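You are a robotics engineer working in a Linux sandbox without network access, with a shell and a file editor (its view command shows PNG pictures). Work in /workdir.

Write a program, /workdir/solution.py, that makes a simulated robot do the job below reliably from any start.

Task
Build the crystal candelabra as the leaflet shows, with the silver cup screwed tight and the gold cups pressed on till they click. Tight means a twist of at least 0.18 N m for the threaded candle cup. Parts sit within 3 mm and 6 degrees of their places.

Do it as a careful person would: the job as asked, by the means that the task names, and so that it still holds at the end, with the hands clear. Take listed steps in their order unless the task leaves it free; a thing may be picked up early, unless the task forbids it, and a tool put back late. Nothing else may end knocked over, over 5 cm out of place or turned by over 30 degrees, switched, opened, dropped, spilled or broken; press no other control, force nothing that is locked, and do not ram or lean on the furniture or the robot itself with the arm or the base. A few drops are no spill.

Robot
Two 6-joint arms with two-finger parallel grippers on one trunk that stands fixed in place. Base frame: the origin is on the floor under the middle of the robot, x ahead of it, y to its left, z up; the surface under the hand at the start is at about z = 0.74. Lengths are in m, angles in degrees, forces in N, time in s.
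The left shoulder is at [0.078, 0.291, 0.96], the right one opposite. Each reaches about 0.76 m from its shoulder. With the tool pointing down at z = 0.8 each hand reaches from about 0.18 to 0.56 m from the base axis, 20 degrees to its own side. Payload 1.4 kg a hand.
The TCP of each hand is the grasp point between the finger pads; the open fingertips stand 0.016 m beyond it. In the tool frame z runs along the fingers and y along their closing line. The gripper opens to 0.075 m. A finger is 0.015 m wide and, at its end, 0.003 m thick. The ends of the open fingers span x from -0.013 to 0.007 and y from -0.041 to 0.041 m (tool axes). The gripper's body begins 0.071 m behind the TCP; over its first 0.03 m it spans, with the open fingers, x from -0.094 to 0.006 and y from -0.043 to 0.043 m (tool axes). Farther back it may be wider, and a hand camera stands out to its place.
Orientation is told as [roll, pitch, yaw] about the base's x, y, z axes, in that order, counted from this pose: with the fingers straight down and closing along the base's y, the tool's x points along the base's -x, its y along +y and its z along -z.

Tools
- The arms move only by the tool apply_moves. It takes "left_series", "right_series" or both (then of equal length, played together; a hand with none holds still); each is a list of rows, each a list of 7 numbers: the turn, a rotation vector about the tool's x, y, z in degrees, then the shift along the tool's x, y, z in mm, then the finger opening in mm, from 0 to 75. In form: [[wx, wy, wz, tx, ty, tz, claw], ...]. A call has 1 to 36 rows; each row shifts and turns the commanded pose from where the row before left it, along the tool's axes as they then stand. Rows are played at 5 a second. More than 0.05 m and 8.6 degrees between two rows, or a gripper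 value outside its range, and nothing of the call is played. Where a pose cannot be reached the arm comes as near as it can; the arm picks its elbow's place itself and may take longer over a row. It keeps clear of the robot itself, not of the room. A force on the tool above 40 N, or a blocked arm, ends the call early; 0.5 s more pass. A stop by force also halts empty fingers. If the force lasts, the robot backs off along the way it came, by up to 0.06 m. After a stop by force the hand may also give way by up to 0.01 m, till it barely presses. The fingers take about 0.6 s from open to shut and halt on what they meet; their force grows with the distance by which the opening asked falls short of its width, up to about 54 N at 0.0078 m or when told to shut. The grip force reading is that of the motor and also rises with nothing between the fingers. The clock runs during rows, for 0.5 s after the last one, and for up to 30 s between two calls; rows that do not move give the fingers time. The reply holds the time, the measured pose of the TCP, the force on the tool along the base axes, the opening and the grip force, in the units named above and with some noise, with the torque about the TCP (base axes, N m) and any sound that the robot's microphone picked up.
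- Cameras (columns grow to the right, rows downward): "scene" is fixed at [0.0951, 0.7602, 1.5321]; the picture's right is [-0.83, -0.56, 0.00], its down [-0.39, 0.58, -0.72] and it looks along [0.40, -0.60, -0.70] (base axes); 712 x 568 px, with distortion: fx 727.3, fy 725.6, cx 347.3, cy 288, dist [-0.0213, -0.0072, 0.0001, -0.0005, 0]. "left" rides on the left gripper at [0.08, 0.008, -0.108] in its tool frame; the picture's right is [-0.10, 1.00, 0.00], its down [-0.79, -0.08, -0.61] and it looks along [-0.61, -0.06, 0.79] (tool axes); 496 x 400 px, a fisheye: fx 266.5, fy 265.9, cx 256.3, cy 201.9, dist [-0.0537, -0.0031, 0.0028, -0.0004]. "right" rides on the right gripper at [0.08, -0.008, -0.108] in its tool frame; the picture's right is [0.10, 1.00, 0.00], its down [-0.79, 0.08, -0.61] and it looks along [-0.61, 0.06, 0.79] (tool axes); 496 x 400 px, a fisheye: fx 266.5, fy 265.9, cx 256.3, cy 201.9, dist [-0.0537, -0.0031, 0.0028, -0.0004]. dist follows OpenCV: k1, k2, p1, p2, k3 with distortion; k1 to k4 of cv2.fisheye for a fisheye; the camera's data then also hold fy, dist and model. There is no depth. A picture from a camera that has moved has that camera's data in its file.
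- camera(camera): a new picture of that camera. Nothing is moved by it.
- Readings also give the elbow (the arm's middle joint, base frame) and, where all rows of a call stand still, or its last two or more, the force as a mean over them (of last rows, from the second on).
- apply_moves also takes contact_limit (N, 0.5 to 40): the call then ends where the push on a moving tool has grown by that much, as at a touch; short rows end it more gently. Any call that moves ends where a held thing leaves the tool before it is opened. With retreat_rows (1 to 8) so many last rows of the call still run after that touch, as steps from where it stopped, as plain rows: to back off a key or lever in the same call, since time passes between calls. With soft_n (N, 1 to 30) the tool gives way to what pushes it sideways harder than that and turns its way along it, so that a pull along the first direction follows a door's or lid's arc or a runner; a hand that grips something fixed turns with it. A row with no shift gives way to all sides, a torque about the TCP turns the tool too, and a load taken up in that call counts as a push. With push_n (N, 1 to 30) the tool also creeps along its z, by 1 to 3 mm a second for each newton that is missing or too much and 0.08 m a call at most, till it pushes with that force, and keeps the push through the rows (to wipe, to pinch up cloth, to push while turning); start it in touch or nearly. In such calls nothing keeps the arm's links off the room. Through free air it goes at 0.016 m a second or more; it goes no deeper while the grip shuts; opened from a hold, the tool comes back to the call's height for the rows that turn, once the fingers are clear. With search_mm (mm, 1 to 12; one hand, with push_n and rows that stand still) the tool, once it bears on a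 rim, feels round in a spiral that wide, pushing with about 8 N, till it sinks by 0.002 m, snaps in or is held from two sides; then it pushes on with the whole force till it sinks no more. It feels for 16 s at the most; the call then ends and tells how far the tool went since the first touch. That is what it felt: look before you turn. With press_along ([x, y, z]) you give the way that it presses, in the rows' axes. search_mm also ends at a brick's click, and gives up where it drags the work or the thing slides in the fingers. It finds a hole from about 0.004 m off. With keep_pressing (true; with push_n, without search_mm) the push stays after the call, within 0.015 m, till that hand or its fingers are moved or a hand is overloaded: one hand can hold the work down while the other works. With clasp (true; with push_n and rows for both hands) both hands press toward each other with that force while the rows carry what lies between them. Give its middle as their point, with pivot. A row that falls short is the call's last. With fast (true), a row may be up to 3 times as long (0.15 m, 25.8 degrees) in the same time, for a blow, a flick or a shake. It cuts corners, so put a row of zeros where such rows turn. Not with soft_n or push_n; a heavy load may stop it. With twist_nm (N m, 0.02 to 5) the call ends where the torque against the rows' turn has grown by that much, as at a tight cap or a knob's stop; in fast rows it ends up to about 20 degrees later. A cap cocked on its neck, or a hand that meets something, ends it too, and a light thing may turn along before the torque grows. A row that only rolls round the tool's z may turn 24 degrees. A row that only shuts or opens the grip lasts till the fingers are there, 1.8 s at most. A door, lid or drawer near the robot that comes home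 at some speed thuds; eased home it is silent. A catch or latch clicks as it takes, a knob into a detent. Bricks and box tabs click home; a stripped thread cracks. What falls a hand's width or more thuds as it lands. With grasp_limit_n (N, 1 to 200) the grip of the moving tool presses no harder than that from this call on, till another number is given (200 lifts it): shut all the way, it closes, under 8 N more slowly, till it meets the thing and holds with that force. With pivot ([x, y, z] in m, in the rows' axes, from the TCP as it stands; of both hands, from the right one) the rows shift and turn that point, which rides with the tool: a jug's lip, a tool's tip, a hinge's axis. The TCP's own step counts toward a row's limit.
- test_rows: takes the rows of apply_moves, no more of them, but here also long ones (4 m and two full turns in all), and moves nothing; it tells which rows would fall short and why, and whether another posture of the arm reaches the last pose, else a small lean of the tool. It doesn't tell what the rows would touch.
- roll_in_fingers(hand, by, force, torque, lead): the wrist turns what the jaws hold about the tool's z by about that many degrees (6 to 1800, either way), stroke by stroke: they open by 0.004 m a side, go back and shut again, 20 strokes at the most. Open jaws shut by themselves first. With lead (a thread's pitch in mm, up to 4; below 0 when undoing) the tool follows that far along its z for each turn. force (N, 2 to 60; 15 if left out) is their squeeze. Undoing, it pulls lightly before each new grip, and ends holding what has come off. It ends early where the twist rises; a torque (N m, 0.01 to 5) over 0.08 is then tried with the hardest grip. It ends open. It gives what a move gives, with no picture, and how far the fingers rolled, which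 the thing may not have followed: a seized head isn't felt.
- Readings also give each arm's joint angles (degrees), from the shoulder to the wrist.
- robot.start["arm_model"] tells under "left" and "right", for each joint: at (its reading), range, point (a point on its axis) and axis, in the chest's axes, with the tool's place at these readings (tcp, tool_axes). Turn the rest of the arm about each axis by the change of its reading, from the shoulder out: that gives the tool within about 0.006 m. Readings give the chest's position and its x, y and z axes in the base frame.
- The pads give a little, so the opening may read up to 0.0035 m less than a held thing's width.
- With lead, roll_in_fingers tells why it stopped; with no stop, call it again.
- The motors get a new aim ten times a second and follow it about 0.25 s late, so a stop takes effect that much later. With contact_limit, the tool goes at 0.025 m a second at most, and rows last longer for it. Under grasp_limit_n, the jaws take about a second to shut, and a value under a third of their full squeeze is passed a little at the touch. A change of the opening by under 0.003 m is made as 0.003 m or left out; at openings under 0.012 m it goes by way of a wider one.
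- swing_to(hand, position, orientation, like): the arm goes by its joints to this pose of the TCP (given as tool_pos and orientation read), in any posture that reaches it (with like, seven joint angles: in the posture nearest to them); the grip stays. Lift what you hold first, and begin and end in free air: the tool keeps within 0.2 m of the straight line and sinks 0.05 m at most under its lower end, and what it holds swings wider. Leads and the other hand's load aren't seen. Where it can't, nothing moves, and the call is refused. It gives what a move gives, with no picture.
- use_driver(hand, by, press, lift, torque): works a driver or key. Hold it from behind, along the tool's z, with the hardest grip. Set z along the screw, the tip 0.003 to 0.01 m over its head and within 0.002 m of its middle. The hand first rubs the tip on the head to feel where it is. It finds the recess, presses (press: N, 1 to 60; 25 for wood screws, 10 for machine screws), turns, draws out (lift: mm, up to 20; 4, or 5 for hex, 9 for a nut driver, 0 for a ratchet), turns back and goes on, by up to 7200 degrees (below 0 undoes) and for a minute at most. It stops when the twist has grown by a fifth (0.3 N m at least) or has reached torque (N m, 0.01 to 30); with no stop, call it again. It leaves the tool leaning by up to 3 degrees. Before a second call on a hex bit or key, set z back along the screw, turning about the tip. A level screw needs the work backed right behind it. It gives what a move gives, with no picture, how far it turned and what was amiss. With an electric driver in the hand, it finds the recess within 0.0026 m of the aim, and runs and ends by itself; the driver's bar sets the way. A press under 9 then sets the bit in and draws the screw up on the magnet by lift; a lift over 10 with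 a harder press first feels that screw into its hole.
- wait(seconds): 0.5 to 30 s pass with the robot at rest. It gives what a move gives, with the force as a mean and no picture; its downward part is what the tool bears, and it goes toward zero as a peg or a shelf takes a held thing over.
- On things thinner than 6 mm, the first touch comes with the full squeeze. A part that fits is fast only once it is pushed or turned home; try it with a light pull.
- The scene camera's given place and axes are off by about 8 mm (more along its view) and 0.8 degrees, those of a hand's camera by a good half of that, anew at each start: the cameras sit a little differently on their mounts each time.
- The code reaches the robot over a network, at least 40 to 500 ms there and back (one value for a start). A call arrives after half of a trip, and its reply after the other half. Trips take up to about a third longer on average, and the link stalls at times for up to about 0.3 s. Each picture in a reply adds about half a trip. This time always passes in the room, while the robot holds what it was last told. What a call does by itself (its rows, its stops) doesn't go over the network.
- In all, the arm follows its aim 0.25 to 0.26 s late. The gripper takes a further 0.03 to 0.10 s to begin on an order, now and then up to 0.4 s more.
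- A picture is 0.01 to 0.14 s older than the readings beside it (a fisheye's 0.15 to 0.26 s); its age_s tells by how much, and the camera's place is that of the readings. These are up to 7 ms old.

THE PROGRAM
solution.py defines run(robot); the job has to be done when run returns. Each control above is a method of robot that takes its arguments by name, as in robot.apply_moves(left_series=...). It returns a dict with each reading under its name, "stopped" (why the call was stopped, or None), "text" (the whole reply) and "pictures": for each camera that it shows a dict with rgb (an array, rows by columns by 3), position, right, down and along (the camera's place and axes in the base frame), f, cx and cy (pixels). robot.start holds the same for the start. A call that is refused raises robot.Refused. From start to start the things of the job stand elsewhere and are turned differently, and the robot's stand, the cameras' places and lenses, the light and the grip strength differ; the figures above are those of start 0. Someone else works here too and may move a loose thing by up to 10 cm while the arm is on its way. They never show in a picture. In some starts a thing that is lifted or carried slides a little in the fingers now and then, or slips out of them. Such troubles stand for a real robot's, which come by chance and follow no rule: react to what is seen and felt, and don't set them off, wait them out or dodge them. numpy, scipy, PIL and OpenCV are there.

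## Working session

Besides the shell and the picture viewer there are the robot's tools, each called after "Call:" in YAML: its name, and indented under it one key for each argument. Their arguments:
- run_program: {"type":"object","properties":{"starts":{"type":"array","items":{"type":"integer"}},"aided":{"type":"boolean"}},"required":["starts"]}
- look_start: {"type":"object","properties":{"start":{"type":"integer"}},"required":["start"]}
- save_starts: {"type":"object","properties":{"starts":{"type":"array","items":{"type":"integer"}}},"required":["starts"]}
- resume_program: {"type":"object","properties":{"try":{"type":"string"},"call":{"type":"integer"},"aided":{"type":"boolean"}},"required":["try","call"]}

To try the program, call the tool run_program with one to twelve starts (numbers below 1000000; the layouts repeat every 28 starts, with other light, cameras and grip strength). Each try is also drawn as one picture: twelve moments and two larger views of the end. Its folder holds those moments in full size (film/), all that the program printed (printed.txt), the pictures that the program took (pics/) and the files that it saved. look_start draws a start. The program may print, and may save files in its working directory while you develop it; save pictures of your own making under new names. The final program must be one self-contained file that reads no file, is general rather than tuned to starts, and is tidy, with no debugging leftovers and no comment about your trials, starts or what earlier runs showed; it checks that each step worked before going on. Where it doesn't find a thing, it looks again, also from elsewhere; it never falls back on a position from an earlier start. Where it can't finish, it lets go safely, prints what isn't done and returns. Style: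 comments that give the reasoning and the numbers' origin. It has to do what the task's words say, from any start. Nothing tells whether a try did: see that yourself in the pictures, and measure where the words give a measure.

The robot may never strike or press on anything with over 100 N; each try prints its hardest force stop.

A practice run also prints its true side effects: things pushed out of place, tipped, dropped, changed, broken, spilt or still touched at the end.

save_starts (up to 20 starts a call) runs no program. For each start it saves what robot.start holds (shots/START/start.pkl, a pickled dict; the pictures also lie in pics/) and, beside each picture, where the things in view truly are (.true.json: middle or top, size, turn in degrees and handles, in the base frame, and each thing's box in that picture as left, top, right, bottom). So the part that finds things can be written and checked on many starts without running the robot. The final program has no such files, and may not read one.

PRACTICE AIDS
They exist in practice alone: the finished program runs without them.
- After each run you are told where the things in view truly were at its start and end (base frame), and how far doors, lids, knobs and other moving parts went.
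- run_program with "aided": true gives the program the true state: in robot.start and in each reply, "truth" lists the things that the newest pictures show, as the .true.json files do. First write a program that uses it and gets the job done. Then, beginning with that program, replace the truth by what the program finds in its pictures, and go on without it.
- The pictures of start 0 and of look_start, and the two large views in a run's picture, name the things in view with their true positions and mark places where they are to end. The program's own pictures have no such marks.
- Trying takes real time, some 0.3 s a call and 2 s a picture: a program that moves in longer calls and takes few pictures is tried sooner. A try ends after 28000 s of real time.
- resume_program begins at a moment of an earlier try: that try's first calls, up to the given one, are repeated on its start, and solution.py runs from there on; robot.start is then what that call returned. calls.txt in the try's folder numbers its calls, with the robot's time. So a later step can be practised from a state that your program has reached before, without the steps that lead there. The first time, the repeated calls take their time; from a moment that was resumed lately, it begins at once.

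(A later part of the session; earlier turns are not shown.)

```bash
cd /workdir; ls; wc -l src/*; cat tmp/build.sh
```

```text
old
pics
runs
shots
solution.py
src
start0
tmp
    12 src/00_head.py
   268 src/10_kin.py
    74 src/20_cam.py
   177 src/30_shapes.py
    71 src/32_parts.py
   172 src/40_fit.py
   115 src/45_calib.py
   161 src/47_chart.py
   267 src/50_motion.py
   166 src/55_grips.py
   132 src/60_rig.py
   218 src/62_survey.py
   244 src/64_handle.py
   309 src/66_seat.py
   229 src/70_build.py
    78 src/x_base.py
   130 src/x_dev.py
  2823 total
#!/bin/bash
# build.sh [extra files...]: solution.py = numbered modules + extras
cd /workdir && cat src/[0-9]*.py "$@" > solution.py && python3 -c "compile(open('solution.py').read(),'s','exec')"
```

```bash
cd /workdir; cat src/00_head.py src/10_kin.py src/20_cam.py src/30_shapes.py
```

```text
import collections
import functools
import math

import cv2
import numpy as np
from scipy import ndimage
from scipy.sparse.csgraph import dijkstra
from scipy.spatial import ConvexHull, cKDTree
from scipy.spatial.distance import cdist
from scipy.spatial.transform import Rotation

# ======================================================================================
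# Small helpers. Lengths are metres and angles radians unless a name says otherwise.
# ======================================================================================

MM = 0.001
DEG = math.pi / 180
TABLE = 0.74
UP = np.array([0.0, 0.0, 1.0])
HANDS = ("left", "right")
SIDE = {"left": 1.0, "right": -1.0}
OTHER = {"left": "right", "right": "left"}


class Trouble(Exception):
    """A step did not work out; the caller may look again and retry."""


class Slip(Trouble):
    """A part has left the fingers."""


class NoWay(Trouble):
    """An arm cannot get to a posture; nothing has moved."""


def norm(v):
    return np.linalg.norm(v, axis=-1)


def unit(v):
    return v / np.maximum(norm(v), 1e-12)[..., None]


def wrap(angle, period=2 * math.pi):
    return (angle + period / 2) % period - period / 2


def flat(angle):
    """The level unit vector with this heading."""
    return np.stack([np.cos(angle), np.sin(angle), np.zeros_like(angle)], -1)


def about(axis, angle):
    """Rotation matrices about the coordinate axis 0, 1 or 2."""
    c, s = np.cos(angle), np.sin(angle)
    i, j = (axis + 1) % 3, (axis + 2) % 3
    R = np.zeros(np.shape(angle) + (3, 3))
    R[..., axis, axis] = 1
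    R[..., i, i], R[..., i, j], R[..., j, i], R[..., j, j] = c, -s, s, c
    return R


def turn(rotvec):
    return Rotation.from_rotvec(rotvec).as_matrix()


def rotvec(R):
    return Rotation.from_matrix(R).as_rotvec()


def skew(v):
    return np.cross(np.eye(3), v[..., None, :])


def swing(a, b):
    """The smallest rotation that takes the unit vector a to b."""
    axis = np.cross(a, b)
    return turn(unit(axis) * math.atan2(norm(axis), a @ b))


def angle_between(a, b):
    return np.arctan2(norm(np.cross(a, b)), (a * b).sum(-1))


def attitude(heading, lean, bank=0.0):
    """Tool axes: fingers leaning from straight down toward a heading, banked about them."""
    return about(2, heading) @ about(1, math.pi - np.asarray(lean)) @ about(2, bank)


def apply(R, v):
    return (R @ np.asarray(v, float)[..., None])[..., 0]


class Pose:
    """One rigid placement or a stack of them: axes R (as columns) and origin p."""

    def __init__(self, R, p):
        self.R, self.p = np.asarray(R, float), np.asarray(p, float)

    def __matmul__(self, other):
        if isinstance(other, Pose):
            return Pose(self.R @ other.R, self.p + apply(self.R, other.p))
        return self.p + (np.asarray(other) @ self.R.T if self.R.ndim == 2 else apply(self.R, other))

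    def __getitem__(self, index):
        count = np.broadcast_shapes(self.R.shape[:-2], self.p.shape[:-1])
        return Pose(np.broadcast_to(self.R, count + (3, 3))[index], np.broadcast_to(self.p, count + (3,))[index])

    @staticmethod
    def stack(poses):
        return Pose([pose.R for pose in poses], [pose.p for pose in poses])

    def inv(self):
        back = self.R.swapaxes(-1, -2)
        return Pose(back, -apply(back, self.p))

    def local(self, points):
        return (points - self.p) @ self.R if self.R.ndim == 2 else apply(self.R.swapaxes(-1, -2), points - self.p)

    def shifted(self, shift):
        return Pose(self.R, self.p + shift)

    def turned(self, R, pivot):
        return Pose(R @ self.R, pivot + apply(R, self.p - pivot))

    def minus(self, other):
        """The turn and the shift (base axes) that lead from the other pose to this one."""
        return np.r_[rotvec(self.R @ other.R.T), self.p - other.p]

    def plus(self, move):
        return Pose(turn(move[..., :3]) @ self.R, self.p + move[..., 3:])

    @property
    def axis(self):
        return self.R[..., 2]


# ======================================================================================
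# The arms. The link lengths are those of robot.start["arm_model"], turned back to the
# posture with the upper arm upright and the forearm and fingers pointing ahead; the six
# angles here count from that posture, with the same signs for both arms.
# ======================================================================================

LINKS = np.array([[0, 0, 0], [0.02, 0, 0], [0, 0, 0.264], [0.245, 0, 0.06], [0.074, 0, 0], [0, 0, 0]])
JOINT_AXES = (2, 1, 1, 1, 2, 0)
TOOL_AXES = np.array([[0.0, 0, 1], [0, 1, 0], [-1, 0, 0]])
WRIST = np.array([-0.044, 0, -0.1663])  # where the last two joint axes cross, in the tool frame
LOWEST = np.array([-148, -88, -88, -88, -88, -118]) * DEG
HIGHEST = np.array([148, 118, 85, 88, 88, 118]) * DEG
# How stiffly the joints follow their command (N m per rad), from their lag under a known weight.
STIFFNESS = np.array([400, 400, 450, 14, 12, 10])
NO_LOAD = np.zeros(6)
# Rough mass (kg) and its middle for the links from the upper arm on. They only shape the sag,
# whose size the calibration finds.
LINK_MASSES = ((1.5, (0, 0, 0.13)), (1.0, (0.125, 0, 0.05)), (0.45, (0.055, 0, 0.04)),
               (0.4, (0.035, 0, 0)), (0.65, (0.065, 0, 0)))


def stated_base(hand):
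    """The arm's first axis, at the height of its shoulder."""
    return Pose(np.eye(3), [0.06, 0.3 * SIDE[hand], 0.96])


def link_frames(base, q):
    """Origins (..., 6, 3) and axes (..., 6, 3, 3) of the links at joint angles q (..., 6)."""
    R, p = base.R, base.p + np.zeros(q.shape[:-1] + (3,))
    origins, axes = [], []
    for k in range(6):
        p = p + R @ LINKS[k]
        R = R @ about(JOINT_AXES[k], q[..., k])
        origins.append(p)
        axes.append(R)
    return np.stack(origins, -2), np.stack(axes, -3)


def forward(base, q):
    origins, axes = link_frames(base, q)
    R = axes[..., 5, :, :] @ TOOL_AXES
    return Pose(R, origins[..., 5, :] - R @ WRIST)


def inverse(base, tool):
    """Joint angles (elbow up) for one or many tool poses; NaN where out of reach."""
    w = base.local(tool.p + tool.R @ WRIST)
    yaw = np.arctan2(w[..., 1], w[..., 0])
    L = about(2, -yaw) @ base.R.T @ tool.R @ TOOL_AXES.T
    pitch = np.arctan2(-L[..., 2, 0], L[..., 0, 0])
    x = np.hypot(w[..., 0], w[..., 1]) - LINKS[1, 0] - LINKS[4, 0] * np.cos(pitch)
    z = w[..., 2] + LINKS[4, 0] * np.sin(pitch)
    upper, fore, far = LINKS[2, 2], norm(LINKS[3]), np.hypot(x, z)
    with np.errstate(invalid="ignore"):
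        lift = np.arctan2(x, z) - np.arccos((upper**2 + far**2 - fore**2) / (2 * upper * far))
        elbow = math.pi - np.arccos((upper**2 + fore**2 - far**2) / (2 * upper * fore))
    elbow = elbow - math.atan2(LINKS[3, 0], LINKS[3, 2])
    return np.stack([yaw, lift, elbow, pitch - lift - elbow, np.arcsin(np.clip(L[..., 1, 0], -1, 1)),
                     np.arctan2(-L[..., 1, 2], L[..., 1, 1])], -1)


def joint_axes(axes):
    return np.stack([axes[..., k, :, JOINT_AXES[k]] for k in range(6)], -2)


def gravity_torque(base, q):
    origins, axes = link_frames(base, q)
    along, torque = joint_axes(axes), np.zeros(q.shape)
    for k, (mass, middle) in enumerate(LINK_MASSES, 1):
        lever = (origins[..., k, :] + axes[..., k, :, :] @ middle)[..., None, :] - origins[..., :k + 1, :]
        torque[..., :k + 1] += (along[..., :k + 1, :] * np.cross(lever, -9.81 * mass * UP)).sum(-1)
    return torque


def load_torque(base, q, load):
    """The joint torques from a load: a force on the hand (base axes) and where it acts (tool frame)."""
    origins, axes = link_frames(base, q)
    lever = (forward(base, q) @ load[3:])[..., None, :] - origins
    return (joint_axes(axes) * np.cross(lever, load[:3])).sum(-1)


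def camera_mount(hand):
    """The camera's stated place in the tool frame (axes: right, down, along)."""
    s = SIDE[hand]
    along, right = unit(np.array([-0.609, -0.0597 * s, 0.791])), np.array([-0.0975 * s, 0.9952, 0])
    down = unit(np.cross(along, right))
    return Pose(np.stack([np.cross(down, along), down, along], 1), [0.08, 0.008 * s, -0.108])


class ArmModel:
    """Where an arm truly is for its readings.

    The joints read with an offset and give under the arm's weight, the camera sits off its mount
    and the arm off its stand. `errors` holds 6 offsets, 6 sags (rad per N m), the mount's turn
    and shift, and the stand's turn and shift.
    """

    # Usual values and scatter of these errors, from fits to a few hundred pictures.
    USUAL = np.r_[np.zeros(6), np.array([0, 0.035, 0.04, 0.3, 0.8, 0]) * DEG, np.zeros(6),
                  0, -1.15 * DEG, 0, 4 * MM, 0, -5.5 * MM]
    SCATTER = np.r_[np.array([0.5, 0.5, 0.5, 2, 2, 3]) * DEG, np.array([1e-3, 0.01, 0.01, 0.05, 0.2, 1e-3]) * DEG,
                    [0.3 * DEG] * 3, 6 * MM, 2.5 * MM, 6 * MM, [0.3 * DEG] * 3, [5 * MM] * 3]

    def __init__(self, hand):
        self.hand, self.stated = hand, stated_base(hand)
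        self.set(self.USUAL.copy())

    def set(self, errors):
        mount = camera_mount(self.hand)
        self.errors = errors
        self.mount = Pose(turn(errors[12:15]) @ mount.R, mount.p + errors[15:18])
        self.base = Pose(turn(errors[18:21]), self.stated.p + errors[21:24])

    def torque(self, q, load):
        return gravity_torque(self.base, q) + load_torque(self.base, q, load)

    def true_joints(self, read, torque):
        return read + self.errors[:6] + self.errors[6:12] * torque

    def read_joints(self, true, load):
        read = true - self.errors[:6]
        return read - self.errors[6:12] * self.torque(read, load)

    def camera(self, read, torque):
        return forward(self.base, self.true_joints(read, torque)) @ self.mount

    def camera_slopes(self, read, torque):
        """How the camera turns and shifts (6 rows, base axes) with each of the errors."""
        origins, axes = link_frames(self.base, self.true_joints(read, torque))
        along, tool, eye = joint_axes(axes), axes[5] @ TOOL_AXES, self.camera(read, torque).p
        joints = np.c_[along, np.cross(along, eye - origins)].T
        zero, one = np.zeros((3, 3)), np.eye(3)
        return np.c_[joints, joints * torque, np.r_[tool, zero], np.r_[zero, tool],
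                     np.r_[one, -skew(eye - self.base.p)], np.r_[zero, one]]

    def slack(self, q):
        """How far the true angles q are from the nearest joint stop; negative when out of reach."""
        read = q - self.errors[:6]
        return np.nan_to_num(np.minimum(read - LOWEST, HIGHEST - read).min(-1), nan=-1.0)


# ======================================================================================
# Pictures, and the calibration of both arms from them
# ======================================================================================

class Picture:
    """One picture of a hand camera with the camera's true place."""

    def __init__(self, data, model, gap, others=(), load=NO_LOAD):
        self.model, self.hand, self.others = model, model.hand, list(others)
        self.rgb = np.asarray(data["rgb"], np.uint8)
        self.focal = np.array([data["f"], data["fy"]])
        self.middle = np.array([data["cx"], data["cy"]])
        self.bend = np.r_[np.asarray(data["dist"], float)[::-1], 1.0]
        axes = np.array([data["right"], data["down"], data["along"]]).T
        told = Pose(turn(rotvec(axes)), data["position"])
        self.read = inverse(model.stated, told @ camera_mount(self.hand).inv())
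        self.torque = model.torque(self.read, load)
        self.place()
        self.free = self.off_gripper(gap)

    def edges(self):
        return EdgeMap(self.rgb)

    def off_gripper(self, gap):
        """The pixels that show neither the hand's own gripper nor the black rim of the fisheye."""
        lit = cv2.blur(self.rgb.max(2), (3, 3)) > 14
        rows, columns = np.indices(lit.shape)
        centre = np.hypot(columns - self.middle[0], rows - self.middle[1]) < 0.9 * self.focal[0]
        free = cv2.erode((lit | centre).astype(np.uint8), np.ones((9, 9), np.uint8), borderValue=0)
        return self.blank(free, gripper(self.hand, self.tool, gap)[:3])

    def blank(self, mask, bodies):
        """Clear the pixels of a mask that show these bodies, and three more all round."""
        for body in bodies:
            for solid in body.shape.solids:
                local = self.camera.local(body.pose @ solid.creases[0])
                if len(local := local[local[:, 2] > 0]):
                    outline = cv2.convexHull((self.pixels(local) * 4).astype(np.int32))
                    cv2.fillConvexPoly(mask, outline, 0, shift=2)
                    cv2.polylines(mask, [outline], True, 0, 6, shift=2)
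        return mask

    def place(self, nudge=np.zeros(6)):
        """Place the camera by the arm's model, nudged by a small turn and shift."""
        camera = self.model.camera(self.read, self.torque)
        self.camera = Pose(turn(nudge[:3]) @ camera.R, camera.p + nudge[3:])
        self.tool = self.camera @ self.model.mount.inv()

    def pixels(self, local):
        """Pixels of points given in the camera's own axes (OpenCV's fisheye model)."""
        off = np.hypot(local[..., 0], local[..., 1])
        theta = np.arctan2(off, local[..., 2])
        reach = theta * np.polyval(self.bend, np.minimum(theta, 1.4) ** 2) / np.maximum(off, 1e-9)
        return self.middle + self.focal * local[..., :2] * reach[..., None]

    def project(self, points):
        return self.pixels(self.camera.local(points))

    def local_rays(self, pixels):
        xy = (pixels - self.middle) / self.focal
        theta = reach = np.maximum(norm(xy), 1e-9)
        for _ in range(8):
            theta = reach / np.polyval(self.bend, theta**2)
        return np.concatenate([xy * (np.sin(theta) / reach)[..., None], np.cos(theta)[..., None]], -1)

    def rays(self, pixels):
        return self.local_rays(pixels) @ self.camera.R.T

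    def on_level(self, pixels, z):
        rays = self.rays(pixels)
        return self.camera.p + rays * ((z - self.camera.p[2]) / np.minimum(rays[..., 2], -1e-3))[..., None]



# ======================================================================================
# Shapes. One description serves to keep clear of a thing (signed distance, surface dots)
# and to find it in a picture (the edges that it shows from a given eye).
# ======================================================================================

def spaced(length, step):
    """Evenly spread shares of a length, about a step apart."""
    count = max(1, int(math.ceil(length / step)))
    return (np.arange(count) + 0.5) / count


class Lathe:
    """A turned solid: its section as (radius, height) corners in mm, anticlockwise."""

    CELL, BORDER = 0.2 * MM, 12 * MM

    def __init__(self, section, at=(0, 0, 0)):
        self.at, self.corners = np.array(at) * MM, np.array(section, float) * MM
        self.sides = np.roll(self.corners, -1, 0) - self.corners
        self.normals = unit(self.sides[:, ::-1] * [1, -1])
        self.outer = 2 * self.corners[:, 0] + self.sides[:, 0] > 0  # the axis itself is no surface
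        self.low = np.array([0, self.corners[:, 1].min() - self.BORDER])
        self.high = self.corners.max(0) + self.BORDER
        self.table = None
        self.creases = self.rings()

    def around(self, rz, angle):
        return flat(angle) * rz[..., :1] + UP * rz[..., 1:]

    def rings(self):
        """Points on the corner circles: place, tangent, the two faces' normals, length."""
        counts = np.where(self.corners[:, 0] > 0, np.clip(self.corners[:, 0] * 3200, 20, 90), 0).astype(int)
        k = np.repeat(np.arange(len(counts)), counts)
        angle = np.concatenate([spaced(n, 1) for n in counts if n]) * 2 * math.pi
        return (self.at + self.around(self.corners[k], angle), flat(angle + math.pi / 2),
                self.around(self.normals[k - 1], angle), self.around(self.normals[k], angle),
                2 * math.pi * self.corners[k, 0] / counts[k])

    def flanks(self, eye):
        """Points on the straight lines along which the cones turn away from the eye."""
        eye = eye - self.at
        with np.errstate(divide="ignore", invalid="ignore"):
            cos = (((self.corners - [0, eye[2]]) * self.normals).sum(1) / (self.normals[:, 0] * norm(eye[:2])))
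        sides = np.nonzero(self.outer & (np.abs(cos) < 1))[0]
        shares = [spaced(norm(self.sides[k]), 2 * MM) for k in sides] * 2
        counts = np.array([len(s) for s in shares], int)
        k = np.repeat(np.r_[sides, sides], counts)
        angle = math.atan2(eye[1], eye[0]) + np.arccos(cos[k]) * np.repeat([1] * len(sides) + [-1] * len(sides), counts)
        rz = self.corners[k] + self.sides[k] * np.concatenate(shares + [[]])[:, None]
        return (self.at + self.around(rz, angle), self.around(unit(self.sides[k]), angle),
                self.around(self.normals[k], angle), norm(self.sides[k]) / np.repeat(counts, counts))

    def distance(self, points):
        if self.table is None:
            rz = np.stack(np.meshgrid(*[np.arange(a, b + self.CELL, self.CELL) for a, b in zip(self.low, self.high)],
                                      indexing="ij"), -1)
            gap, inside = np.full(rz.shape[:2], 1.0), np.zeros(rz.shape[:2], bool)
            for corner, side in zip(self.corners[self.outer], self.sides[self.outer]):
                off = rz - corner
                gap = np.minimum(gap, norm(off - np.clip(off @ side / (side @ side), 0, 1)[..., None] * side))
                if side[1]:
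                    share = (off[..., 1] + 1e-8) / side[1]
                    inside ^= (share >= 0) & (share < 1) & (off[..., 0] < share * side[0])
            self.table = np.where(inside, -gap, gap)
        points = points - self.at
        r, z = np.hypot(points[..., 0], points[..., 1]), points[..., 2]
        near_r, near_z = np.minimum(r, self.high[0]), np.clip(z, self.low[1], self.high[1])
        gap = self.table[(near_r / self.CELL + 0.5).astype(int), ((near_z - self.low[1]) / self.CELL + 0.5).astype(int)]
        return gap + 0.7 * np.hypot(r - near_r, z - near_z)

    def dots(self, step):
        rz = np.concatenate([corner + side * (spaced(norm(side), step)[:, None] - 0.5 / math.ceil(norm(side) / step))
                             for corner, side in zip(self.corners[self.outer], self.sides[self.outer])]
                            + [self.corners[~self.outer]])
        return self.at + np.concatenate([self.around(p, 2 * math.pi * spaced(p[0] * 8, step)) for p in rz])


class Convex:
    """The hull of some corners (mm)."""

    def __init__(self, corners):
        self.corners = np.array(corners, float) * MM
        hull = ConvexHull(self.corners)
        self.faces, self.planes = hull.simplices, np.unique(hull.equations.round(6), axis=0)
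        rows = []
        for i, neighbours in enumerate(hull.neighbors):
            for corner, k in enumerate(neighbours):
                one, two = hull.equations[[i, k], :3]
                if i < k and one @ two < 0.9999:
                    a, b = self.corners[np.delete(self.faces[i], corner)]
                    shares = spaced(norm(b - a), 2.5 * MM)
                    rows += [(a + (b - a) * s, unit(b - a), one, two, norm(b - a) / len(shares)) for s in shares]
        self.creases = [np.array(column) for column in zip(*rows)]

    @staticmethod
    def box(x, y, z):
        return Convex([(a, b, c) for a in x for b in y for c in z])

    def flanks(self, eye):
        return np.zeros((0, 3)), np.zeros((0, 3)), np.zeros((0, 3)), np.zeros(0)

    def distance(self, points):
        return (points @ self.planes[:, :3].T + self.planes[:, 3]).max(-1)

    def dots(self, step):
        dots = [self.corners]
        for a, b, c in self.corners[self.faces]:
            u, v = np.meshgrid(*[np.linspace(0, 1, int(norm(side) / step * 2) + 2) for side in (b - a, c - a)])
            dots.append(a + u[u + v <= 1, None] * (b - a) + v[u + v <= 1, None] * (c - a))
        return np.concatenate(dots)


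def thin_out(points, step):
    return points[np.sort(np.unique(np.round(points / step).astype(int), axis=0, return_index=True)[1])]


class Shape:
    """A union of solids."""

    def __init__(self, name, solids, step=3.0):
        self.name, self.solids = name, solids
        dots = np.concatenate([solid.dots(step * MM) for solid in solids])
        self.hull = dots[ConvexHull(dots).vertices]
        self.corners = thin_out(self.hull, 10 * MM)
        self.dots = thin_out(np.r_[self.hull, dots], 0.8 * step * MM)
        self.middle = (dots.min(0) + dots.max(0)) / 2
        self.radius = norm(dots - self.middle).max()
        self.creases = [np.concatenate(column) for column in zip(*[solid.creases for solid in solids])]

    def distance(self, points):
        return np.minimum.reduce([solid.distance(points) for solid in self.solids])

    def edges(self, eye):
        """Outlines and sharp creases that face the eye: points, tangents, outward normals, weights."""
        points, tangents, one, two, length = self.creases
        front = ((eye - points) * one).sum(1) > 0, ((eye - points) * two).sum(1) > 0
        outline = front[0] != front[1]
        keep = outline | (front[0] & front[1] & ((one * two).sum(1) < 0.75))
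        found = [(points[keep], tangents[keep], unit(one + two)[keep], (length * np.where(outline, 1, 0.6))[keep])]
        return [np.concatenate(column) for column in zip(*found, *[solid.flanks(eye) for solid in self.solids])]


class Body:
    """A shape at a pose."""

    def __init__(self, shape, pose):
        self.shape, self.pose = shape, pose

    @property
    def middle(self):
        return self.pose @ self.shape.middle

    def dots(self):
        return self.pose @ self.shape.dots

    def distance(self, points):
        return self.shape.distance(self.pose.local(points))


def hidden(points, eye, bodies):
    """Which points a body or the table hides from the eye (by marching along each line of sight)."""
    way, far = unit(eye - points), norm(eye - points)
    blocked = points[:, 2] < TABLE - 2 * MM
    for body in bodies:
        along = ((body.middle - points) * way).sum(1)
        half = np.sqrt(np.maximum(body.shape.radius**2 - norm(body.middle - points) ** 2 + along**2, 0))
        gone, end = np.maximum(along - half, 0), np.minimum(along + half, far - 15 * MM)
        live = np.nonzero(~blocked & (gone < end))[0]
        start, heading = body.pose.local(points), way @ body.pose.R
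        while len(live):
            gap = body.shape.distance(start[live] + heading[live] * gone[live, None])
            blocked[live[gap < 0]] = True
            gone[live] += np.maximum(gap, 1 * MM + 0.02 * gone[live])
            live = live[(gap >= 0) & (gone[live] < end[live])]
    return blocked
```

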